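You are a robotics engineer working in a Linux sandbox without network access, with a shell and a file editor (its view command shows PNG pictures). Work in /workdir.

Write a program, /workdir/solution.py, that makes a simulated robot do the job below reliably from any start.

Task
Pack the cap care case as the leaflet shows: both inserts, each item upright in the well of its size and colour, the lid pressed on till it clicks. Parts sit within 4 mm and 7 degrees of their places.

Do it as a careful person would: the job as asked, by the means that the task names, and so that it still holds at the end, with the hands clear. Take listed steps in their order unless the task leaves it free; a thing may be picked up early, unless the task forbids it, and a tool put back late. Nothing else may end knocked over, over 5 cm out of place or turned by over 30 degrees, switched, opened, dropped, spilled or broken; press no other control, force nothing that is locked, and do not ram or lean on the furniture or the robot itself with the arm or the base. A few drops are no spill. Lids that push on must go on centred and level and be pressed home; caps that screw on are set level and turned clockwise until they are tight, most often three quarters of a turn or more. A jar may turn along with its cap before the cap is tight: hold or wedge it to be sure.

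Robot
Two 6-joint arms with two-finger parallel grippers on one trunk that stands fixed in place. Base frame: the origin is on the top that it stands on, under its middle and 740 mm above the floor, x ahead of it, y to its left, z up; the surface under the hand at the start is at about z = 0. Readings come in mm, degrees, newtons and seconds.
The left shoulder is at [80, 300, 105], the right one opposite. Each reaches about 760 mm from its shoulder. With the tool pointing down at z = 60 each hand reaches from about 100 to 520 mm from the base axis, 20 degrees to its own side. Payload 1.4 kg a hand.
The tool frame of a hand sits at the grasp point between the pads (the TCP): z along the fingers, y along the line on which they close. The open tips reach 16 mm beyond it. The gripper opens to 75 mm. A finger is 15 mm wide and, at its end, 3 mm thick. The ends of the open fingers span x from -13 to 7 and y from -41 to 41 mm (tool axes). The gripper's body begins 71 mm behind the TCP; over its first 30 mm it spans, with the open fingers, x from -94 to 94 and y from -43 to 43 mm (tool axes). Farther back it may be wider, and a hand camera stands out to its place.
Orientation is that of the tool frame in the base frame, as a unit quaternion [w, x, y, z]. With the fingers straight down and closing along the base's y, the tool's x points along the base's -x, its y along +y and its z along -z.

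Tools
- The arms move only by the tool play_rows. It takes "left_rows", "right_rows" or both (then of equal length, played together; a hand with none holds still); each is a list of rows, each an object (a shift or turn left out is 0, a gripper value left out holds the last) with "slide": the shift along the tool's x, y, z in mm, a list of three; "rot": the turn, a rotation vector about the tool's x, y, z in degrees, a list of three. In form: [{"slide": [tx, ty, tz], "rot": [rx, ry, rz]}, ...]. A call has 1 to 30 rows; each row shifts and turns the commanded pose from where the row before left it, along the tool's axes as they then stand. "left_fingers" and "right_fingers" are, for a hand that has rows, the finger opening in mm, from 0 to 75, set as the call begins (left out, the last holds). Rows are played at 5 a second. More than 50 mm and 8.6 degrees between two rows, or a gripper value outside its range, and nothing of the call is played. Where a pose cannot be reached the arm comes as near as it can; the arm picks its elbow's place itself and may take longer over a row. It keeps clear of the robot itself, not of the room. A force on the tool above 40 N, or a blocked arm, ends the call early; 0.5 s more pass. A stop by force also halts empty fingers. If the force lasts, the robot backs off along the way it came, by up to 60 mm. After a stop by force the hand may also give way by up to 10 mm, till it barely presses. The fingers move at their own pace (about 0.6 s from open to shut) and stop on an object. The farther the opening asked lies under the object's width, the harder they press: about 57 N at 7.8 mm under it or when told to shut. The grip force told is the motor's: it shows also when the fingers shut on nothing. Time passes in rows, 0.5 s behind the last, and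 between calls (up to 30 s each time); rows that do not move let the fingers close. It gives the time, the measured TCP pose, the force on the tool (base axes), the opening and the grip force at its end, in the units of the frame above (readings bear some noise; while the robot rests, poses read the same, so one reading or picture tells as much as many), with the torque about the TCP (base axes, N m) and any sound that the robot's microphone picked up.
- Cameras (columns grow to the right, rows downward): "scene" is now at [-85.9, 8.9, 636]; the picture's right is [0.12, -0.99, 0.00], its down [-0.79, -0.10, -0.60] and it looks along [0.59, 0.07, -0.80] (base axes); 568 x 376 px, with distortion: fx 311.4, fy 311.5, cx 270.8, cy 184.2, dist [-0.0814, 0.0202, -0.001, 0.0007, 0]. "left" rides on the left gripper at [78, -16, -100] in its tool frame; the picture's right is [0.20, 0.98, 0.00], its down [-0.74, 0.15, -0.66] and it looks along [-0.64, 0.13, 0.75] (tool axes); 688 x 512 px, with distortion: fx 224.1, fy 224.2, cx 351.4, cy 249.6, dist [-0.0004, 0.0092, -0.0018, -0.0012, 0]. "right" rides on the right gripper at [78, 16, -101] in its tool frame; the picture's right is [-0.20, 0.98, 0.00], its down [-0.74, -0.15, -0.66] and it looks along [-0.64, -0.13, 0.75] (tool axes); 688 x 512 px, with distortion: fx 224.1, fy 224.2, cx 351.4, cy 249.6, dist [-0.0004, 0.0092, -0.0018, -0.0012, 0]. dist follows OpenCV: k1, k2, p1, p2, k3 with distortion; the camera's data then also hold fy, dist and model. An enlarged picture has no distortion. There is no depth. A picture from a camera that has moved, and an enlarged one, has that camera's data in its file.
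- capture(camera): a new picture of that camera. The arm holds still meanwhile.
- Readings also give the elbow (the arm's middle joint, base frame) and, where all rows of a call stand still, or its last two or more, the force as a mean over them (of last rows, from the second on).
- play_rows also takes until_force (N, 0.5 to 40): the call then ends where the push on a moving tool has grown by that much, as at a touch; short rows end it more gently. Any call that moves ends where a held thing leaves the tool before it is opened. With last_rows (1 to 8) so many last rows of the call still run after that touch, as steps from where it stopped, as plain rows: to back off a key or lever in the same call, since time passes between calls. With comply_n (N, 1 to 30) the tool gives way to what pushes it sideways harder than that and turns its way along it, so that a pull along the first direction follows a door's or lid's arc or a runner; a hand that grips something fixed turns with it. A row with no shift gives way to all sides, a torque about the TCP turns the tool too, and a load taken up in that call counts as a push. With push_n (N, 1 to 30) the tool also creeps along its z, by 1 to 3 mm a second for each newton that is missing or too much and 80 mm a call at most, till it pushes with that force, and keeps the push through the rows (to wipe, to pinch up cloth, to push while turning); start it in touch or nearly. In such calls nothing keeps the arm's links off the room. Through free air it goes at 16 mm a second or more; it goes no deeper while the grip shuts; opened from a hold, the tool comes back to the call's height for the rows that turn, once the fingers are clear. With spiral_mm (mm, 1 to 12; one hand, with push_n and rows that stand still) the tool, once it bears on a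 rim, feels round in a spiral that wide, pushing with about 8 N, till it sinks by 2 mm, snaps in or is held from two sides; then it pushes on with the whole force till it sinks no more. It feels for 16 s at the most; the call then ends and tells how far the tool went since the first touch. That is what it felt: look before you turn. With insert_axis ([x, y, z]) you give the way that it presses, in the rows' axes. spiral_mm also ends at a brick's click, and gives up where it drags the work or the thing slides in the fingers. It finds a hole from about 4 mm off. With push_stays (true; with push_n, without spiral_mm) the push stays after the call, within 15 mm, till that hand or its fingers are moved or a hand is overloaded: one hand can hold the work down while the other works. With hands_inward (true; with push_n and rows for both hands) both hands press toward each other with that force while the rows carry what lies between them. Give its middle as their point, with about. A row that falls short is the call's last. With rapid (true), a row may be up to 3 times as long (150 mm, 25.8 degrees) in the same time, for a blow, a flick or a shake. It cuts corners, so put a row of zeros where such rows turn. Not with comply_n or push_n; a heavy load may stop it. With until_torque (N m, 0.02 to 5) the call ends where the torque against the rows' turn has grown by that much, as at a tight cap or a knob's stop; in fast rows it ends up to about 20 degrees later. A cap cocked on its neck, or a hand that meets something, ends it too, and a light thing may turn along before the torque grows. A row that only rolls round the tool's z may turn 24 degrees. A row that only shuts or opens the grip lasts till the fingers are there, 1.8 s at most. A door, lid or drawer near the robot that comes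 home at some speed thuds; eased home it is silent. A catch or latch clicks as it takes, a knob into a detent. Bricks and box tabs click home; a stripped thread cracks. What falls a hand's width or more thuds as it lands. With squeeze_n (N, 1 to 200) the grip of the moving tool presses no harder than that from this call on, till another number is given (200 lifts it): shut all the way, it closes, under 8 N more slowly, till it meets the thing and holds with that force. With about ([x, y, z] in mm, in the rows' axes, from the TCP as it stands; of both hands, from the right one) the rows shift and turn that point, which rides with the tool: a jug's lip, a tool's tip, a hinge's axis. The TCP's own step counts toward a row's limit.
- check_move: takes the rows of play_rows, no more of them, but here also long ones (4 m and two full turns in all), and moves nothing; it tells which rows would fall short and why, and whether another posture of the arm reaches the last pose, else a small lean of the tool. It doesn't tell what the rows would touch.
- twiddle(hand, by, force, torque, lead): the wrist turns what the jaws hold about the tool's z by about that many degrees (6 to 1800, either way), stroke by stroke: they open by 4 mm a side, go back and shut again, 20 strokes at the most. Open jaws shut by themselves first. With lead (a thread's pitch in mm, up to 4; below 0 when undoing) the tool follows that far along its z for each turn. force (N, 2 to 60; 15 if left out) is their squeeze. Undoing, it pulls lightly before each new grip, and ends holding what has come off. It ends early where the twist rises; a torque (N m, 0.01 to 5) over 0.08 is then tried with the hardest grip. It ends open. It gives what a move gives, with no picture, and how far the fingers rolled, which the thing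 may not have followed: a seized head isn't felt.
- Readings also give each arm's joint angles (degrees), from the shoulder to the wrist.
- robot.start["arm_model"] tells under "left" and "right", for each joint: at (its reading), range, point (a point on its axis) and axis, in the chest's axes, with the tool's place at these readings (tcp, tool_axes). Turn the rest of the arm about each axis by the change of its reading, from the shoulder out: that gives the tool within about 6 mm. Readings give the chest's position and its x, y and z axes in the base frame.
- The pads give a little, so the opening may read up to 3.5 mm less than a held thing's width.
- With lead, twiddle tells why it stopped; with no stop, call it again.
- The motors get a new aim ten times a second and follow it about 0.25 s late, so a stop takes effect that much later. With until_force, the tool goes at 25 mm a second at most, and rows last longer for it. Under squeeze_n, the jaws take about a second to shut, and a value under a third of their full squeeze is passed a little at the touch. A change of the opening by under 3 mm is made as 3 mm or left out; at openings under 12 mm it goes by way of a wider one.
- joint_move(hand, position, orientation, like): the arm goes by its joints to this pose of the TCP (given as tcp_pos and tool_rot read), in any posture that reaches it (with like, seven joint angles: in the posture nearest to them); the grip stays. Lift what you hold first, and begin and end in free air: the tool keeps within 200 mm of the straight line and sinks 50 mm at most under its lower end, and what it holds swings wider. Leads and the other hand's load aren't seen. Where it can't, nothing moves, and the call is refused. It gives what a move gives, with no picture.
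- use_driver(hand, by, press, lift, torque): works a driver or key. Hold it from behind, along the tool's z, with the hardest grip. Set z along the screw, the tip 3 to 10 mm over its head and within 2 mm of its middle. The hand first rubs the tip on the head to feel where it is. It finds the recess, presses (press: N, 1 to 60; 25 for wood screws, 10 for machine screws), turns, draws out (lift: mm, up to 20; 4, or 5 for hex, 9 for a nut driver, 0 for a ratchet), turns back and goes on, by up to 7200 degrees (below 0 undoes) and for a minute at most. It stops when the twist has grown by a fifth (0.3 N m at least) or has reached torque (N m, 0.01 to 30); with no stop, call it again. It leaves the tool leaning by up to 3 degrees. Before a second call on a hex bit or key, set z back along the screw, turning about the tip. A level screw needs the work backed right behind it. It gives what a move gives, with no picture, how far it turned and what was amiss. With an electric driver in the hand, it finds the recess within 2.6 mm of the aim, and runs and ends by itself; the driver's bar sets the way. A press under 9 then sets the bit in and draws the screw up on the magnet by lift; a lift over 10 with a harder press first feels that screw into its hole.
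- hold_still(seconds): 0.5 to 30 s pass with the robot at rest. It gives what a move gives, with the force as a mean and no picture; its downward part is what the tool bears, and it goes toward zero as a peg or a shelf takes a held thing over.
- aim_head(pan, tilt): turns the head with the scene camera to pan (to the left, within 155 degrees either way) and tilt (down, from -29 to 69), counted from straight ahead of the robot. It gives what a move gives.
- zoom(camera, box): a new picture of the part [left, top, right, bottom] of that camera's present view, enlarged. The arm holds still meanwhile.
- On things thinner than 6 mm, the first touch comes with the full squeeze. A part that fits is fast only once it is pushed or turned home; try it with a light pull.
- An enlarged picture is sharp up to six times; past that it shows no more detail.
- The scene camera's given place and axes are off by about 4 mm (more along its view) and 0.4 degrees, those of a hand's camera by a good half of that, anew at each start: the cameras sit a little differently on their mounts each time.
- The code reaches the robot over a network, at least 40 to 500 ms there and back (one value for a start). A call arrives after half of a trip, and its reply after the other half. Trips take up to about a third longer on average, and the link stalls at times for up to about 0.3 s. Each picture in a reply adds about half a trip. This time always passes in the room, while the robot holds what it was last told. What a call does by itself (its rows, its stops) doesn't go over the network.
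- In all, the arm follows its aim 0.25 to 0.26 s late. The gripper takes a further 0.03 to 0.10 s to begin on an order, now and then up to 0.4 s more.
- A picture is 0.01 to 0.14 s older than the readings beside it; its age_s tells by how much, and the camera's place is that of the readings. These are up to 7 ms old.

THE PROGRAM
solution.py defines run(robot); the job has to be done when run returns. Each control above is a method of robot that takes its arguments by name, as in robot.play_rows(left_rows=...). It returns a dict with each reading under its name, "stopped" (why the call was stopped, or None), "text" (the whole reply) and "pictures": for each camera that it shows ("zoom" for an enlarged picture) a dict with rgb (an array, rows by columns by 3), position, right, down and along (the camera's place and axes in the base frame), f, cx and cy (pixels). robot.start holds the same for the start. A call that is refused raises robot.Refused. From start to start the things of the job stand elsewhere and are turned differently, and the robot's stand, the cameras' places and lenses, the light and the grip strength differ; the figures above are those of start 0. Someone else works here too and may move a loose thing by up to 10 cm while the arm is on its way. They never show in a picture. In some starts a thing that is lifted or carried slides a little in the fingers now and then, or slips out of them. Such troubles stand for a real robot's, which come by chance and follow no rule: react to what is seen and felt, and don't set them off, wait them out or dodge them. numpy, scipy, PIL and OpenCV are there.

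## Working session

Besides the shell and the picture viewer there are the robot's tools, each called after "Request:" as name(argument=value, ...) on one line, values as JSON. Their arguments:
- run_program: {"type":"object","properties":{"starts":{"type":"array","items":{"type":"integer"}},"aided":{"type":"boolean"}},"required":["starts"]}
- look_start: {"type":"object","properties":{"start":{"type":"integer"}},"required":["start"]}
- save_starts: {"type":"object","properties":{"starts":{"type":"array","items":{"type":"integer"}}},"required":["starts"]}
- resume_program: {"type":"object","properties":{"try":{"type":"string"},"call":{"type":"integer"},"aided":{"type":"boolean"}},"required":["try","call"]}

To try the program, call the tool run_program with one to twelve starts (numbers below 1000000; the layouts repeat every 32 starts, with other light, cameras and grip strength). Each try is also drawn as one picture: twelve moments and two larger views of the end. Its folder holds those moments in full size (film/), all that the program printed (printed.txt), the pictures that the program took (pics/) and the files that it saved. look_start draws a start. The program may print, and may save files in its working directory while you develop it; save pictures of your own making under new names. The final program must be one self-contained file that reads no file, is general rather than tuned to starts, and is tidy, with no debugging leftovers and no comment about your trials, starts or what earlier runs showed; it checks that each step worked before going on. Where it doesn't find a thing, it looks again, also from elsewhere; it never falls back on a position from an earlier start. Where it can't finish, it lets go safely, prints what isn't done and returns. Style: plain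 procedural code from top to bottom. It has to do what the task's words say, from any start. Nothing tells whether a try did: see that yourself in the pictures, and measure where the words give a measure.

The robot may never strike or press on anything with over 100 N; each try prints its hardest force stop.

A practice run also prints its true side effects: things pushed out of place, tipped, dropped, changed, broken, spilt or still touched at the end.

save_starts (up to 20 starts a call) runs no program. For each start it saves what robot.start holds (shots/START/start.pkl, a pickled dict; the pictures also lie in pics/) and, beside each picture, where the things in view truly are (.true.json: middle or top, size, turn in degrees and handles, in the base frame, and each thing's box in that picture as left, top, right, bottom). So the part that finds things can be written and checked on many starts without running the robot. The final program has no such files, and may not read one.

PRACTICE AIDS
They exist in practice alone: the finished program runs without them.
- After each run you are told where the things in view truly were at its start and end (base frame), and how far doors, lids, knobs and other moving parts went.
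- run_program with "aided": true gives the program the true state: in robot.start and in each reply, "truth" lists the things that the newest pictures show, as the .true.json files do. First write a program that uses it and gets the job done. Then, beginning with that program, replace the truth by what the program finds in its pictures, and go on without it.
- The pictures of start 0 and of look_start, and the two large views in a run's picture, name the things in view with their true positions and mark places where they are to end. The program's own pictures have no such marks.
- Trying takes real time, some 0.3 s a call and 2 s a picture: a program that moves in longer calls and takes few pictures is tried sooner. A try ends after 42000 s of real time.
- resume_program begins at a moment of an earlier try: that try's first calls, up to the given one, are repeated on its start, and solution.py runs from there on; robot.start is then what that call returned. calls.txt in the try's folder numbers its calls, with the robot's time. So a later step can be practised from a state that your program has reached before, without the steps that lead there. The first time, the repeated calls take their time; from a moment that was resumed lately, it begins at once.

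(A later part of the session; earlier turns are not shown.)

View /workdir/pics/m.png

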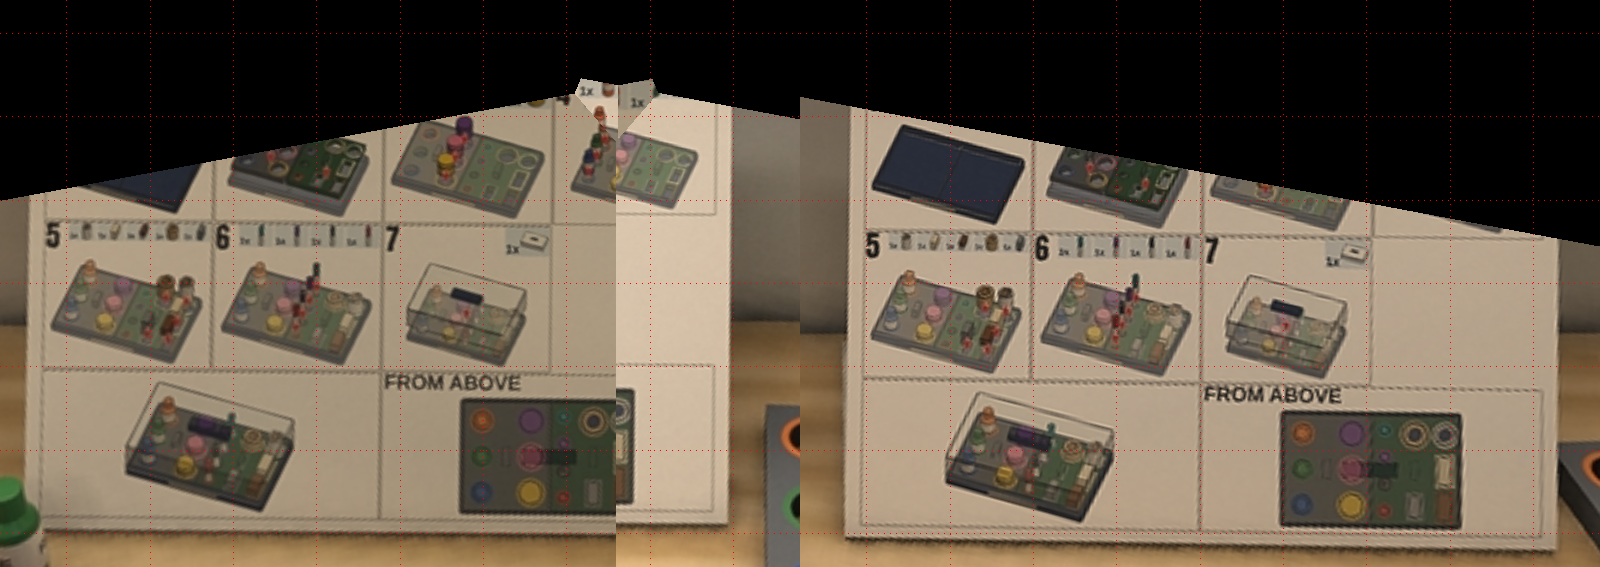

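```bash
cd /workdir && ls && wc -l src/*.py && cat build.sh
```

```text
a1.py
a2.pkl
a2.py
a3.py
build.sh
dv.py
dv2.py
e1.py
e2.py
e3.py
e4.py
e5.py
e6.py
e7.py
exp_lib.py
g1.py
g2.py
g3.py
g4.py
g5.py
g6.py
g7.py
g8.py
kin.py
kin0.py
mont.py
pics
runs
shots
sol.py
solution.py
src
start0
sv.py
tab.py
trk.py
xl.py
   94 src/10_base.py
  244 src/20_shapes.py
  121 src/30_arm.py
  199 src/40_vision.py
  206 src/45_belief.py
  864 total
#!/bin/bash
cd /workdir
cat src/[0-9]*.py > sol.py
if [ -n "$1" ]; then cat sol.py "$@" > solution.py; else cp sol.py solution.py; fi
python3 -c "import ast;ast.parse(open('/workdir/solution.py').read())"
```

```bash
cd /workdir && cat src/10_base.py src/20_shapes.py
```

```text
"""Pack the cap care case: inserts, jars, bottles, rolls and blocks, pens, lid.

Lengths are in mm and angles in degrees; a pose is a 4x4 matrix in the base frame.
"""
import itertools
from types import SimpleNamespace

import cv2
import numpy as np
from scipy.spatial import ConvexHull
from scipy.spatial.transform import Rotation

# ---------------------------------------------------------------- poses


def spin(axis, angle):
    """Rotation matrices about axis 0, 1 or 2; the angle may be an array."""
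    angle = np.radians(angle)
    i, j = (axis + 1) % 3, (axis + 2) % 3
    rot = np.zeros(np.shape(angle) + (3, 3))
    rot[..., axis, axis] = 1
    rot[..., i, i] = rot[..., j, j] = np.cos(angle)
    rot[..., j, i] = np.sin(angle)
    rot[..., i, j] = -np.sin(angle)
    return rot


def pose(place=(0, 0, 0), rot=np.eye(3)):
    place, rot = np.asarray(place, float), np.asarray(rot, float)
    out = np.zeros(np.broadcast_shapes(place.shape[:-1], rot.shape[:-2]) + (4, 4))
    out[..., :3, :3] = rot
    out[..., :3, 3] = place
    out[..., 3, 3] = 1
    return out


def standing(x, y, yaw=0.0, z=0.0):
    return pose(np.stack(np.broadcast_arrays(x, y, z), -1), spin(2, yaw))


def inverse(frame):
    rot = np.swapaxes(frame[..., :3, :3], -1, -2)
    return pose(-(rot @ frame[..., :3, 3:])[..., 0], rot)


def carry(frame, points):
    """Points (n by 3) taken through one pose or through each of many."""
    return np.asarray(points, float) @ np.swapaxes(frame[..., :3, :3], -1, -2) + frame[..., None, :3, 3]


def nudge(step):
    """The pose of a shift and a rotation vector (six numbers)."""
    step = np.asarray(step, float)
    rot = Rotation.from_rotvec(step[..., 3:].reshape(-1, 3), degrees=True).as_matrix()
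    return pose(step[..., :3], rot.reshape(step.shape[:-1] + (3, 3)))


def step_of(frame):
    return np.concatenate([frame[..., :3, 3], Rotation.from_matrix(frame[..., :3, :3]).as_rotvec(degrees=True)], -1)


def adjoint(frame):
    """Turns a small step in the frame's own axes into the same step in the outer axes."""
    rot = frame[:3, :3]
    out = np.zeros((6, 6))
    out[:3, :3] = out[3:, 3:] = rot
    out[:3, 3:] = np.radians(np.cross(frame[:3, 3], rot.T).T)
    return out


def lifted(frame, height):
    return pose([0, 0, height]) @ frame


def yaw_of(frame):
    return np.degrees(np.arctan2(frame[..., 1, 0], frame[..., 0, 0]))


def lean_of(frame):
    return np.degrees(np.arccos(np.clip(frame[..., 2, 2], -1, 1)))


def wrap(angle, period=360.0):
    return (angle + period / 2) % period - period / 2


def norm(vector):
    return np.linalg.norm(vector, axis=-1)


def unit(vector):
    return vector / np.maximum(norm(vector), 1e-9)[..., None]


# ---------------------------------------------------------------- what the things look like

COLOURS = {
    'wood': (170, 135, 90), 'orange': (225, 115, 48), 'green': (88, 140, 82), 'blue': (75, 108, 170),
    'purple': (130, 80, 150), 'pink': (230, 130, 145), 'yellow': (235, 190, 58), 'teal': (52, 147, 142),
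    'black': (52, 50, 48), 'red': (220, 68, 57), 'tan': (210, 170, 112), 'white': (240, 226, 203),
    'cream': (245, 220, 175), 'brown': (128, 85, 54), 'grey': (150, 145, 138), 'slate': (118, 116, 114),
    'felt': (64, 98, 67), 'navy': (62, 72, 98), 'hole': (30, 16, 8), 'dark': (36, 33, 30), 'rack': (185, 140, 85),
}
SIDE_LIGHT = np.array([0.6, 0.54, 0.48])
UP = np.array([0.0, 0.0, 1.0])
INSERT_TOP, CASE_FLOOR, CASE_TOP, LID_TOP, LID_SEAT, RACK_TOP = 20.0, 2.0, 32.0, 70.0, 18.0, 24.0
BAYS = {'grey insert': -74.5, 'green insert': 74.5}
RIM = 4.2

# name: insert, x and y of the well, half sizes (a radius where the second is 0), colour, form
ITEMS = {
    'balm jar': ('grey insert', 42.1, 61.1, 19, 0, 'purple', 'jar'),
    'paste jar': ('grey insert', 42.1, 0, 19, 0, 'pink', 'jar'),
    'wax jar': ('grey insert', 42.1, -61.1, 19, 0, 'yellow', 'jar'),
    'proofer bottle': ('grey insert', -42.1, 61.1, 15, 0, 'orange', 'bottle'),
    'rinse bottle': ('grey insert', -42.1, 0, 15, 0, 'green', 'bottle'),
    'wash bottle': ('grey insert', -42.1, -61.1, 15, 0, 'blue', 'bottle'),
    'lint refill': ('green insert', 51.5, 61.1, 17, 0, 'white', 'roll'),
    'stain soap': ('green insert', 51.5, 0, 11, 23, 'cream', 'block'),
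    'felt brush': ('green insert', 51.5, -61.1, 11, 23, 'brown', 'brush'),
    'sweatband tape': ('green insert', 0.3, 61.1, 20, 0, 'tan', 'roll'),
    'suede eraser': ('green insert', 0.3, -61.1, 9, 18, 'grey', 'block'),
    'teal fabric pen': ('green insert', -50.5, 68.5, 7, 0, 'teal', 'pen'),
    'purple fabric pen': ('green insert', -50.5, 22.8, 7, 0, 'purple', 'pen'),
    'black fabric pen': ('green insert', -50.5, -22.8, 7, 0, 'black', 'pen'),
    'red fabric pen': ('green insert', -50.5, -68.5, 7, 0, 'red', 'pen'),
}
D = dict(jar_h=44, bot_h=77.5, cap_r=10.3, cap_z=63, cap_rho=1.5, sh_z=57.7, sh_rho=5, lab0=23, lab1=49, bot_r=15.1,
         jar_r=19, jar_rho=2.5, jar_w0=5.1, jar_w1=27, jar_w2=30.6, pen_r=6.9, pen_z=46.2, pen_rho=2,
         hole=10, roll_rho=1.4, block_rho=1.5, br_z=21.3, br_rho=6, br_in=1,
         lip_a=149, lip_b=94, in_a=148, in_b=93, base_a=152.8, base_b=97.4, base_z=17.8, floor=2, div=2, div_z=16,
         lid_a=152.8, lid_b=97.4, lid_rho=1, lid_z=70.5, h_a=45, h_b=10, h_rho=3.5, rack_a=90, rack_b=20, rack_z=24, ins_z=20,
         ins_a=72, ins_b=92, ins_sx=0, ins_sy=0, g_in=1, g_out=5.2)


def contour(a, b, spacing, inset=0.0):
    """Points and outward normals round a circle (b = 0) or a rectangle, short of its corners by inset."""
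    if b == 0:
        turn = np.linspace(0, 2 * np.pi, max(16, round(2 * np.pi * round(a) / spacing)), endpoint=False)
        normals = np.stack([np.cos(turn), np.sin(turn), 0 * turn], -1)
        return a * normals, normals
    points, normals = [], []
    for side, (out, half) in enumerate([(a, b), (b, a)] * 2):
        count = max(2, round(2 * round(half) / spacing))
        along = ((np.arange(count) + 0.5) / count * 2 - 1) * (half - inset)
        rot = spin(2, 90 * side)
        points.append(np.stack([out + 0 * along, along, 0 * along], -1) @ rot.T)
        normals.append(np.tile(rot[:, 0], (count, 1)))
    return np.vstack(points), np.vstack(normals)


def tone(colour, light=1.0):
    return np.log(np.array(COLOURS[colour], float) * light + 20)


def add_edge(shape, points, face, other, across=None, radius=0.0, colours=None, weight=1.0):
    """An edge between two faces, or a change of colour on one face in the direction across."""
    face, other = np.broadcast_to(face, points.shape), np.broadcast_to(other, points.shape)
    across = unit(face + other) if across is None else np.broadcast_to(across, points.shape)
    along = unit(np.cross(face, across))
    contrast = unit(tone(colours[1]) - tone(colours[0])) if colours else np.zeros(3)
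    rest = np.tile([*contrast, radius, weight], (len(points), 1))
    shape['edges'].append(np.hstack([points, along, across, face, other, rest]))


def add_spots(shape, points, normals, colour):
    normals = np.broadcast_to(normals, points.shape)
    shape['spots'].append(np.hstack([points, normals, tone(colour, np.where(normals[:, 2:] > 0.5, 1.0, SIDE_LIGHT))]))


def add_solid(shape, a, b, low, high, x=0.0, y=0.0):
    """An upright prism as the planes that bound it: a normal and an offset each."""
    sides = 16 if b == 0 else 4
    normals = np.vstack([spin(2, np.arange(sides) * 360 / sides)[:, :, 0], UP, -UP])
    reach = [a] * sides if b == 0 else [a, b, a, b]
    shape['solids'].append(np.c_[normals, normals @ [x, y, 0] + [*reach, high, -low]])


def add_part(shape, a, b, low, high, radius, spacing, foot=True, crease=0.3):
    """A cylinder or box with rounded edges; its foot is left out where it stands on another part."""
    add_solid(shape, a, b, low, high)
    points, normals = contour(a - radius, b and b - radius, spacing, 1.0)
    add_edge(shape, points + (high - radius) * UP, UP, normals, radius=radius, weight=crease)
    if foot:
        add_edge(shape, points + (low + radius) * UP, -UP, normals, radius=radius, weight=crease)
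    heights = np.linspace(low + radius + 1, high - radius - 1, max(2, round((high - low) / spacing)))
    if b == 0:
        shape['flanks'].append((a, heights))
    for sx, sy in itertools.product((-1, 1), (-1, 1)) if b else ():
        corner = np.array([sx * (a - radius), sy * (b - radius), 0])
        add_edge(shape, corner + heights[:, None] * UP, [sx, 0, 0], [0, sy, 0], radius=radius, weight=crease)


def add_band(shape, a, b, heights, colour):
    points, normals = contour(a, b, 9, 3)
    for height in heights:
        add_spots(shape, points + height * UP, normals, colour)


def add_stripe(shape, radius, height, below, above):
    points, normals = contour(radius, 0, 2.5)
    add_edge(shape, points + height * UP, normals, normals, UP, colours=(below, above))


def add_top(shape, a, b, height, colour, spacing=5):
    add_spots(shape, contour(a, b, spacing)[0] + height * UP, UP, colour)


def new_shape(a, b, height, period, patch):
    """period: the turn after which it looks the same; patch: height, half sizes and colour of its top."""
    return dict(a=a, b=b, height=height, period=period, patch=patch, edges=[], flanks=[], spots=[], solids=[], clear=0,
                shrink=1.2, middle=height / 2 * UP, extent=norm([a, b, height / 2]))


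def item_shape(a, b, colour, form):
    height = {'jar': D['jar_h'], 'bottle': D['bot_h'], 'pen': 80, 'roll': 60 if colour == 'white' else 42}.get(form, 44)
    shape = new_shape(a, b, height, 180 if b else 0, (height, a, b, colour))
    if form == 'jar':
        add_part(shape, D['jar_r'], 0, 0, height, D['jar_rho'], 2.5)
        add_top(shape, 13, 0, height, colour)
        add_band(shape, a, 0, (10, 36), colour)
        for level, colours in ((D['jar_w0'], ('white', colour)), (D['jar_w1'], (colour, 'white')), (D['jar_w2'], ('white', colour))):
            add_stripe(shape, a, level, *colours)
    elif form == 'bottle':
        shape['patch'] = (height, 11, 0, colour)
        add_part(shape, D['bot_r'], 0, 0, D['sh_z'], D['sh_rho'], 2.5, foot=False, crease=0)
        points, normals = contour(a - 1.5, 0, 2.5)
        add_edge(shape, points + 1.5 * UP, -UP, normals, radius=1.5, weight=0)
        add_part(shape, D['cap_r'], 0, D['cap_z'], height, D['cap_rho'], 2.5, foot=False)
        add_top(shape, 6, 0, height, colour)
        add_band(shape, 11, 0, (69,), colour)
        add_band(shape, a, 0, (12, 51), colour)
        add_band(shape, a, 0, (25, 43), 'white')
        add_stripe(shape, a, D['lab0'], colour, 'white')
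        add_stripe(shape, a, D['lab1'], 'white', colour)
    elif form == 'pen':
        add_part(shape, D['pen_r'], 0, 0, height, D['pen_rho'], 2.0, crease=0)
        add_top(shape, 2, 0, height, colour)
        add_band(shape, a, 0, (56, 70), colour)
        add_band(shape, a, 0, (12, 30, 40), 'white')
        add_stripe(shape, a, D['pen_z'], 'white', colour)
    elif form == 'roll':
        shape['patch'] = (height, 9, 0, 'hole')
        add_part(shape, a, 0, 0, height, D['roll_rho'], 2.5)
        points, normals = contour(D['hole'], 0, 2.0)
        add_edge(shape, points + height * UP, UP, UP, normals, colours=('hole', colour))
        add_top(shape, 5, 0, height, 'hole')
        add_top(shape, a / 2 + 5.5, 0, height, colour, 4)
        add_band(shape, a, 0, (15, height - 12), colour)
    elif form == 'block':
        add_part(shape, a, b, 0, height, D['block_rho'], 2.5, crease=0.5)
        add_top(shape, a / 2, b - 5, height, colour)
        add_band(shape, a, b, (12, 38), colour)
    else:
        shape['shrink'] = 2.0
        add_part(shape, a, b, D['br_z'], height, D['br_rho'], 2.5, foot=False, crease=0)
        add_part(shape, a - D['br_in'], b - D['br_in'], 0, D['br_z'], 2.0, 4.0, crease=0)
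        add_top(shape, a / 2, b - 6, height, colour)
        add_band(shape, a, b, (33,), colour)
        add_band(shape, a - 1, b - 1, (10,), 'dark')
    return shape


def insert_shape(name, body):
    top = D['ins_z']
    shape = new_shape(72, 92, 42, 360, (top, 72, 92, body))
    add_part(shape, D['ins_a'], D['ins_b'], 0, top, 0.0, 9.0)
    add_solid(shape, 6, 16, top, 42)
    for insert, x, y, a, b, colour, _ in ITEMS.values():
        if insert != name:
            continue
        x, y = x * (1 + D['ins_sx'] / 50), y * (1 + D['ins_sy'] / 60)
        for grow, colours in ((D['g_in'], ('dark', colour)), (D['g_out'], (colour, body))):
            points, normals = contour(a + grow, b and b + grow, 4.0, 1.0)
            inside = np.abs(points[:, 0] + x) < 71
            add_edge(shape, points[inside] + [x, y, top], UP, UP, normals[inside], colours=colours)
        points = contour(a + 1 + RIM / 2, b and b + 1 + RIM / 2, 10)[0]
        add_spots(shape, points + [x, y, top], UP, colour)
    for x, y in itertools.product((-20, -68), range(-80, 81, 16)):
        add_spots(shape, np.array([[x + 3.0 * (x > -30 and body == 'slate') - 12 * (x > -30 and body == 'felt'), y, top]]), UP, body)
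    return shape


def case_shape():
    shape = new_shape(154, 99, CASE_TOP, 360, (CASE_TOP / 2, 154, 99, 'navy'))
    shape['shrink'] = 0.45
    lip_a, lip_b, in_a, in_b, base_z, floor = (D[k] for k in ('lip_a', 'lip_b', 'in_a', 'in_b', 'base_z', 'floor'))
    for sign in (-1, 1):
        add_solid(shape, 1, 95, 0, CASE_TOP, x=sign * 149)
        add_solid(shape, 150, 1, 0, CASE_TOP, y=sign * 94)
        add_solid(shape, 2.25, 97.5, 0, base_z, x=sign * 150.25)
        add_solid(shape, 152.5, 2.25, 0, base_z, y=sign * 95.25)
    add_solid(shape, D['div'], in_b, 0, D['div_z'])
    points, normals = contour(D['base_a'], D['base_b'], 7, 8)
    add_edge(shape, points, -UP, normals, weight=0)
    add_edge(shape, points + base_z * UP, UP, normals, weight=0.3)
    points, normals = contour(lip_a, lip_b, 6, 4)
    for sign in (-1, 1):
        add_edge(shape, points + (CASE_TOP - 0.6) * UP, UP, sign * normals, radius=0.6, weight=0)
    points, normals = contour(in_a, in_b, 9, 6)
    add_edge(shape, points + floor * UP, UP, UP, normals, weight=0.3)
    points, normals = contour(D['div'], 90, 7)
    sides = normals[:, 0] ** 2 > 0.5
    add_edge(shape, points[sides] + D['div_z'] * UP, UP, normals[sides], weight=0)
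    for x in (-120, -75, -30, 30, 75, 120):
        add_spots(shape, np.array([[x, y, floor] for y in (-70, -25, 25, 70)], float), UP, 'navy')
    return shape


def lid_shape():
    shape = new_shape(154, 99, 94, 180, (90, 40, 9, 'navy'))
    shape['clear'] = 1
    add_part(shape, D['lid_a'], D['lid_b'], 0, D['lid_z'], D['lid_rho'], 6.0, crease=0.5)
    add_part(shape, D['h_a'], D['h_b'], D['lid_z'], 94, D['h_rho'], 2.5, crease=0)
    add_top(shape, 34, 3, 94, 'navy')
    add_band(shape, D['h_a'], D['h_b'], (86,), 'navy')
    return shape


def rack_shape():
    shape = new_shape(90, 20, RACK_TOP, 180, None)
    add_part(shape, D['rack_a'], D['rack_b'], 0, D['rack_z'], 0.0, 5.0, crease=1.0)
    add_top(shape, 85, 15, RACK_TOP, 'rack', 15)
    return shape


def make_shapes():
    shapes = {name: item_shape(*row[3:]) for name, row in ITEMS.items()}
    shapes.update({'grey insert': insert_shape('grey insert', 'slate'), 'green insert': insert_shape('green insert', 'felt'),
                   'care case': case_shape(), 'case lid': lid_shape(), 'pen rack': rack_shape()})
    for shape in shapes.values():
        shape['edges'], shape['spots'] = np.vstack(shape['edges']), np.vstack(shape['spots'])
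    return shapes


SHAPES = make_shapes()
```

```bash
cd /workdir && cat src/30_arm.py src/40_vision.py
```

```text
# ---------------------------------------------------------------- the arms

HANDS = {'left': -1, 'right': 1}
LOW = np.array([-148.0, -88, 2, -88, 2, -118])
HIGH = np.array([173.0, 118, 175, 88, 178, 118])
WRIST_TO_TCP = np.array([44.0, 0.0, 166.3])
DOWN = np.diag([-1.0, 1.0, -1.0])
UPPER_ARM, FOREARM, FOREARM_CRANK = 264.0, np.hypot(245, 60), np.arctan2(60, 245)


def arm_base(hand):
    return np.array([60.0, -300.0 * HANDS[hand], 105.0])


def links(hand, joints):
    """The poses of the five links and of the tool, for one set of joint angles or for many."""
    side, q = HANDS[hand], np.moveaxis(np.asarray(joints, float), -1, 0)
    turret = pose(arm_base(hand), spin(2, side * q[0]))
    upper = turret @ pose([20, 0, 0], spin(1, q[1]))
    fore = upper @ pose([0, 0, UPPER_ARM], spin(1, q[2] - 90))
    wrist = fore @ pose([245, 0, 60], spin(1, q[3] - 90))
    neck = wrist @ pose([0, 0, -74], DOWN @ spin(0, side * (q[4] - 90)))
    return turret, upper, fore, wrist, neck, neck @ pose(rot=spin(2, side * q[5])) @ pose(WRIST_TO_TCP)


def tool_of(hand, joints):
    return links(hand, joints)[-1]


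def joints_of(hand, tool):
    """The joint angles for tool poses; out of reach, the elbow's angle falls under its limit."""
    side, rot = HANDS[hand], tool[..., :3, :3]
    centre = tool[..., :3, 3] - rot @ WRIST_TO_TCP - arm_base(hand)
    swing = np.degrees(np.arctan2(centre[..., 1], centre[..., 0]))
    rot = spin(2, -swing) @ rot
    lean = np.degrees(np.arcsin(np.clip(-rot[..., 1, 2], -1, 1)))
    pitch = np.degrees(np.arctan2(-rot[..., 0, 2], -rot[..., 2, 2]))
    rest = np.swapaxes(spin(1, pitch) @ DOWN @ spin(0, lean), -1, -2) @ rot
    out = norm(centre[..., :2]) - 20 + 74 * np.sin(np.radians(pitch))
    up = centre[..., 2] + 74 * np.cos(np.radians(pitch))
    cosine = (out ** 2 + up ** 2 - UPPER_ARM ** 2 - FOREARM ** 2) / (2 * UPPER_ARM * FOREARM)
    bend = np.arccos(np.clip(cosine, -1, 1))
    shoulder = np.degrees(np.arctan2(out, up) - np.arctan2(FOREARM * np.sin(bend), UPPER_ARM + FOREARM * np.cos(bend)))
    elbow = np.degrees(bend + FOREARM_CRANK)
    return np.stack([side * swing, shoulder, np.where(cosine > 1, -100 * cosine, elbow),
                     wrap(pitch + 180 - shoulder - elbow), 90 + side * lean, side * yaw_of(rest)], -1)


def slack(joints):
    """How many degrees the joints stay short of their limits and the elbow short of straight."""
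    return np.minimum(joints - np.maximum(LOW, [-148, -88, 24, -88, 12, -118]), np.minimum(HIGH, [173, 118, 175, 88, 168, 118]) - joints).min(-1)


def grip_turn(yaw, tilt):
    """The tool's axes: fingers down and closing across yaw, then tilted toward yaw about the line they close on."""
    return spin(2, yaw) @ spin(1, -np.asarray(tilt, float)) @ DOWN


def tool_read(reply, hand):
    w, x, y, z = reply[hand + '_tool_rot']
    return pose(reply[hand + '_tcp_pos'], Rotation.from_quat([x, y, z, w]).as_matrix())


def joint_line(hand, start, goal, length=40.0, angle=7.0):
    """Joint angles from start to goal, in steps that move the tool by that length and angle at most."""
    tools = tool_of(hand, np.linspace(start, goal, 25))
    steps = step_of(inverse(tools[:-1]) @ tools[1:])
    count = 24 * max(norm(steps[:, :3]).max() / length, norm(steps[:, 3:]).max() / angle)
    return np.linspace(start, goal, int(count) + 2)[1:]


def gravity(hand, joints):
    """The torque (N m) that the arm's own weight puts on joints 2 to 5."""
    turret, upper, fore, wrist, neck, tool = links(hand, joints)
    pivots = [frame[..., :3, 3] for frame in (upper, fore, wrist, neck)]
    centres = [(a + b) / 2 for a, b in zip(pivots, pivots[1:])] + [carry(tool, [[-38, 0, -90]])[..., 0, :]]
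    axes = [turret[..., :3, 1]] * 3 + [HANDS[hand] * neck[..., :3, 0]]
    torques = []
    for j in range(4):
        lever = sum(mass * (centre - pivots[j]) for mass, centre in zip((1.4, 1.0, 0.8, 0.6)[j:], centres[j:]))
        torques.append(0.00981 * (lever[..., 0] * axes[j][..., 1] - lever[..., 1] * axes[j][..., 0]))
    return np.stack(torques, -1)


def box_planes(low, high):
    return np.c_[np.vstack([np.eye(3), -np.eye(3)]), np.r_[high, np.negative(low)]]


def ball_row(start, end, radius, count):
    return np.c_[np.linspace(start, end, count), np.full(count, radius)]


# The finger from tip to root: z in the tool's axes, x of its back edge, thickness. Its front edge is at x = 7.
FINGER = np.array([[11, -6, 3], [4, -11, 4], [-4, -18, 6], [-12, -25, 7.5], [-20, -32, 9], [-30, -42, 12],
                   [-40, -52, 16], [-50, -68, 21], [-60, -95, 26], [-72, -95, 30]], float)
FINGER_POINTS = np.array([(x, y, z) for z, back, thick in FINGER for y in (0, thick)
                          for x in np.linspace(back, 7, int((7 - back) / (9 if z > -35 else 14)) + 2)])
FINGER_PLANES = np.unique(ConvexHull(FINGER_POINTS).equations.round(4), axis=0) * [1, 1, 1, -1]
PALM_BALLS = np.vstack([ball_row((-85, y, -85), (-4, y, -85), 15, 6) for y in (-36, -12, 12, 36)]
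                       + [ball_row((-44, 0, -166), (-44, 0, -115), 34, 3)])
LINK_BALLS = [np.zeros((0, 4)), ball_row((0, 0, 120), (0, 0, 264), 42, 5), ball_row((30, 0, 50), (245, 0, 60), 40, 7),
              ball_row((0, 0, -35), (0, 0, -74), 42, 2), np.zeros((0, 4))]
LINK_BOXES = [box_planes((-45, -45, -105), (55, 45, 40)), box_planes((-36, -42, 0), (36, 42, 300)),
              box_planes((-36, -38, -30), (280, 38, 92)), box_planes((-40, -40, -110), (40, 40, 0)),
              box_planes((-33, -33, 0), (33, 33, 70))]


def hand_balls(hand, opening):
    """The gripper and its camera as balls (x, y, z, radius) in the tool's axes."""
    finger = np.c_[FINGER_POINTS + [0, opening / 2, 0], np.zeros(len(FINGER_POINTS))]
    lens = (84, 16 * HANDS[hand], -107)
    return np.vstack([finger, finger * [1, -1, 1, 1], PALM_BALLS, [[*lens, 21]], ball_row((-10, 0, -150), lens, 9, 7)])


def hand_solids(opening):
    """The fingers and the palm as solids in the tool's axes."""
    finger = FINGER_PLANES + np.outer(FINGER_PLANES[:, 1], [0, 0, 0, opening / 2])
    half = max(50, opening / 2 + 30)
    return [finger, finger * [1, -1, 1, 1], box_planes((-100, -half, -101), (11, half, -70))]


# ---------------------------------------------------------------- matching a thing to a picture


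def pixels(view, points):
    """Where points, given in the camera's axes, appear in the picture."""
    depth = np.maximum(points[..., 2], 1.0)
    x, y = np.clip(points[..., 0] / depth, -2.5, 2.5), np.clip(points[..., 1] / depth, -2.5, 2.5)
    if 'dist' in view:
        k1, k2, p1, p2 = view['dist'][:4]
        r2 = x * x + y * y
        swell = 1 + k1 * r2 + k2 * r2 * r2
        x, y = x * swell + 2 * p1 * x * y + p2 * (r2 + 2 * x * x), y * swell + p1 * (r2 + 2 * y * y) + 2 * p2 * x * y
    return np.stack([view['cx'] + view['f'] * x, view['cy'] + view.get('fy', view['f']) * y], -1)


def probe(image, places):
    if not places.size:
        return np.zeros(places.shape[:-1] + image.shape[2:])
    flat = places.reshape(-1, places.shape[-2], 2).astype(np.float32)
    return cv2.remap(image, flat, None, cv2.INTER_LINEAR).reshape(places.shape[:-1] + image.shape[2:])


def blurred(view, blur):
    """The picture's tones (log of the colour, balanced on the table's wood), smoothed by so many pixels."""
    if blur not in view['tones']:
        view['tones'][blur] = np.log(cv2.GaussianBlur(view['image'], (0, 0), blur) + 20)
    return view['tones'][blur]


def moved_planes(frame, planes):
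    normals = planes[:, :3] @ frame[:3, :3].T
    return np.c_[normals, planes[:, 3] + normals @ frame[:3, 3]]


def hidden(points, eye, solids, shrink=0.4):
    """Whether the line of sight to each point passes through one of the solids."""
    out = np.zeros(len(points), bool)
    for planes in solids:
        start = points @ planes[:, :3].T - planes[:, 3] + shrink
        slope = (eye - points) @ planes[:, :3].T
        cross = -start / np.where(np.abs(slope) < 1e-9, 1e-9, slope)
        enter = np.where(slope <= -1e-9, cross, 0).max(1, initial=0)
        leave = np.where(slope > -1e-9, cross, 1).min(1, initial=1)
        out |= enter < leave
    return out


def features(view, shape, seen, blockers):
    """The edge points and colour spots of a shape that show when its pose in the camera's axes is seen."""
    back = inverse(seen)
    eye, table = back[:3, 3], shape['edges']
    core, along, across, face, other, contrast = (table[:, i:i + 3] for i in range(0, 18, 3))
    sight = unit(eye - core)
    first, second = (face * sight).sum(1), (other * sight).sum(1)
    outline = (first > 0) != (second > 0)
    sideways = unit(np.cross(along, sight))
    sideways *= np.sign((sideways * across).sum(1))[:, None]
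    across = np.where(outline[:, None], sideways, across)
    flat = (face * other).sum(1) > 0.9
    weight = np.where(outline, 1.0, table[:, 19]) * (np.maximum(first, second) > np.where(flat, 0.25, 0.0))
    rows = [np.c_[core + across * table[:, 18:19], along, across, contrast, weight, outline]]
    for radius, heights in shape['flanks']:
        swing = np.degrees(np.arccos(min(1.0, radius / max(norm(eye[:2]), 1e-6))))
        for sign in (-1, 1):
            normal = spin(2, sign * swing) @ unit(eye * [1, 1, 0])
            rest = np.tile([*UP, *normal, 0, 0, 0, 1, 1], (len(heights), 1))
            rows.append(np.c_[radius * normal + heights[:, None] * UP, rest])
    edges = np.vstack(rows)
    edges = np.c_[edges, np.arange(len(edges))][edges[:, 12] > 0]
    spots = shape['spots']
    spots = spots[(unit(eye - spots[:, :3]) * spots[:, 3:6]).sum(1) > 0.3]
    solids = [moved_planes(back, planes) for planes in blockers]
    found, total = [], 0
    for table in (edges, spots):
        table = table[~hidden(table[:, :3], eye, shape['solids'][shape['clear']:], shape['shrink'])]
        total = total or max(len(table), 1)
        points = carry(seen, table[:, :3])
        free = (probe(view['free'], pixels(view, points)) > 0.99) & (points[:, 2] > 20)
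        found.append(table[free & ~hidden(table[:, :3], eye, solids, -0.5)])
    edges, spots = found
    places = pixels(view, carry(seen, edges[:, :3]))
    run = pixels(view, carry(seen, edges[:, :3] + 0.1 * edges[:, 3:6])) - places
    normals = unit(run[:, ::-1] * [1, -1])
    away = pixels(view, carry(seen, edges[:, :3] + 0.1 * edges[:, 6:9])) - places
    normals *= np.sign((normals * away).sum(1))[:, None]
    return dict(points=edges[:, :3], across=edges[:, 6:9], contrast=edges[:, 9:12], weight=edges[:, 12],
                outline=edges[:, 13], index=edges[:, 14].astype(int), places=places, normals=normals, spots=spots, share=len(edges) / total)


def likeness(tones, wanted, side=False):
    """From 0 to 1: how well tones fit the wanted ones, allowing for shade and gloss."""
    gap = tones - wanted
    light = gap.mean(-1)
    gap = gap - light[..., None]
    hue = wanted - wanted.mean(-1, keepdims=True)
    strength = norm(hue)
    fade = (gap * unit(hue)).sum(-1)
    off = np.maximum((gap * gap).sum(-1) - fade ** 2, 0)
    miss = (off / (0.085 + 0.1 * strength) ** 2 + (fade / (0.11 + 0.28 * strength)) ** 2
            + (light / (0.4 + 0.12 * side)) ** 2)
    return np.exp(-0.5 * miss)


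def strength_of(change, contrast):
    """How strongly a change of tone looks like the edge: along its contrast where that is known."""
    return np.where(norm(contrast) > 0, (change * contrast).sum(-1), norm(change))


def match(view, marks, poses, blur):
    """A smooth score for each of many poses."""
    tones = blurred(view, blur)
    pick = slice(None, None, 1 + len(marks['points']) // 160)
    places = pixels(view, carry(poses, marks['points'][pick]))
    step = 1.2 * blur * marks['normals'][pick]
    change = strength_of(probe(tones, places + step) - probe(tones, places - step), marks['contrast'][pick])
    weight = marks['weight'][pick] * (probe(view['free'], places) > 0.99)
    score = (change / (np.abs(change) + 0.15) * weight).sum(1) / marks['weight'][pick].sum()
    return score + 0.5 * colour_fit(view, marks, poses, blur)


def colour_fit(view, marks, poses, blur):
    spots = marks['spots'][::1 + len(marks['spots']) // 80]
    if not len(spots):
        return 0.0
    tones = probe(blurred(view, min(blur, 1.4)), pixels(view, carry(poses, spots[:, :3])))
    return likeness(tones, spots[:, 6:], spots[:, 5] < 0.5).mean(-1)


def find_edges(view, marks, reach):
    """For each edge point: how far along its normal the picture's edge lies, and how sure that is."""
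    offsets = np.arange(-reach - 1.0, reach + 1.01, 0.5)
    line = marks['places'][:, None] + offsets[:, None] * marks['normals'][:, None]
    side = marks['normals'][:, None, ::-1] * [1, -1]
    profile = sum(probe(view['smooth'], line + k * side) for k in (-1, 0, 1)) / 3
    change = (profile[:, 2:] - profile[:, :-2]) / (profile.mean(1, keepdims=True) + 20)
    strength = strength_of(change, marks['contrast'][:, None])
    offsets = offsets[1:-1]
    peak = (strength[:, 1:-1] >= strength[:, :-2]) & (strength[:, 1:-1] > strength[:, 2:])
    best = np.argmax(strength[:, 1:-1] * peak * np.exp(-(offsets[1:-1] / reach) ** 2), 1) + 1
    rows = np.arange(len(best))
    before, top, after = strength[rows, best - 1], strength[rows, best], strength[rows, best + 1]
    good = peak[rows, best - 1] & (top > 0.012)
    shift = offsets[best] + good * 0.25 * (before - after) / np.minimum(before - 2 * top + after, -1e-9)
    return shift, good * top ** 2 / (top ** 2 + 0.035 ** 2)


def slopes(view, marks, seen):
    """How each edge point moves along its normal with a step of the pose, or as the outline swells."""
    shifted = np.concatenate([carry(seen @ nudge(0.01 * np.eye(6)), marks['points']),
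                              carry(seen, marks['points'] + 0.01 * marks['across'] * marks['outline'][:, None])[None]])
    return ((pixels(view, shifted) - marks['places']) * marks['normals']).sum(-1).T / 0.01


def locate(view, name, guess, spread, blockers=()):
    """Fit a thing's pose in the camera's axes, from a guess whose steps have the covariance spread.

    Gives the pose, the information matrix of the picture alone and a quality from 0 to 1, or None.
    """
    shape, seen = SHAPES[name], guess
    marks = features(view, shape, seen, blockers)
    if len(marks['points']) < 12:
        return None
    root = np.linalg.cholesky(spread + 1e-8 * np.eye(6))
    doubt = np.percentile(norm(slopes(view, marks, seen)[:, :6] @ root), 80)
    random = np.random.default_rng(0)
    steps, width = np.zeros((1, 6)), 1.2
    while doubt * width > 1.0:
        count = 900 if len(steps) == 1 and doubt > 5 else 240
        steps = np.vstack([steps, steps[np.arange(count) % len(steps)] + width * random.normal(size=(count, 6))])
        blur = 2.8 if doubt * width > 8 else 1.4 if doubt * width > 2.5 else 0.8
        score = match(view, marks, guess @ nudge(steps @ root.T), blur) - 0.002 * (steps ** 2).sum(1)
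        steps, width = steps[np.argsort(-score)[:5]], width * 0.45
        seen = guess @ nudge(root @ steps[0])
    prior = np.zeros((7, 7))
    prior[:6, :6] = np.linalg.inv(spread + 1e-8 * np.eye(6))
    prior[6, 6] = 1 / (0.08 + 0.2 * seen[2, 3] / view['f']) ** 2
    for reach in (4.0, 3.0, 2.0, 2.0):
        marks = features(view, shape, seen, blockers)
        if len(marks['points']) < 12:
            return None
        shift, sure = find_edges(view, marks, reach)
        slope = slopes(view, marks, seen)
        so_far, step = np.append(step_of(inverse(guess) @ seen), 0), np.zeros(7)
        for tight in (reach, reach / 2, reach / 2.5, reach / 2.5):
            miss = shift - slope @ step
            weight = sure * marks['weight'] / (1 + (miss / tight) ** 2) ** 2
            weight = weight / (0.4 ** 2 * (1 + weight.sum() / 40))
            information = slope.T @ (slope * weight[:, None])
            step = np.linalg.solve(information + prior, slope.T @ (weight * shift) - prior @ so_far)
        evidence, start = slope.T @ (weight * shift), seen
        seen = seen @ nudge(step[:6])
    swell = information[:6, 6] / (information[6, 6] + prior[6, 6])
    support = np.average(sure * np.exp(-0.5 * (miss / (0.7 + 0.15 * view['f'] / seen[2, 3])) ** 2), weights=marks['weight'])
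    colour = float(colour_fit(view, marks, seen, 0.8))
    return dict(seen=seen, start=start, information=information[:6, :6] - np.outer(swell, information[6, :6]),
                evidence=evidence[:6] - swell * evidence[6], support=support, colour=colour, share=marks['share'],
                quality=support * colour ** 0.5, marks=marks, miss=miss, shift=shift, weight=weight, slope=slope)
```

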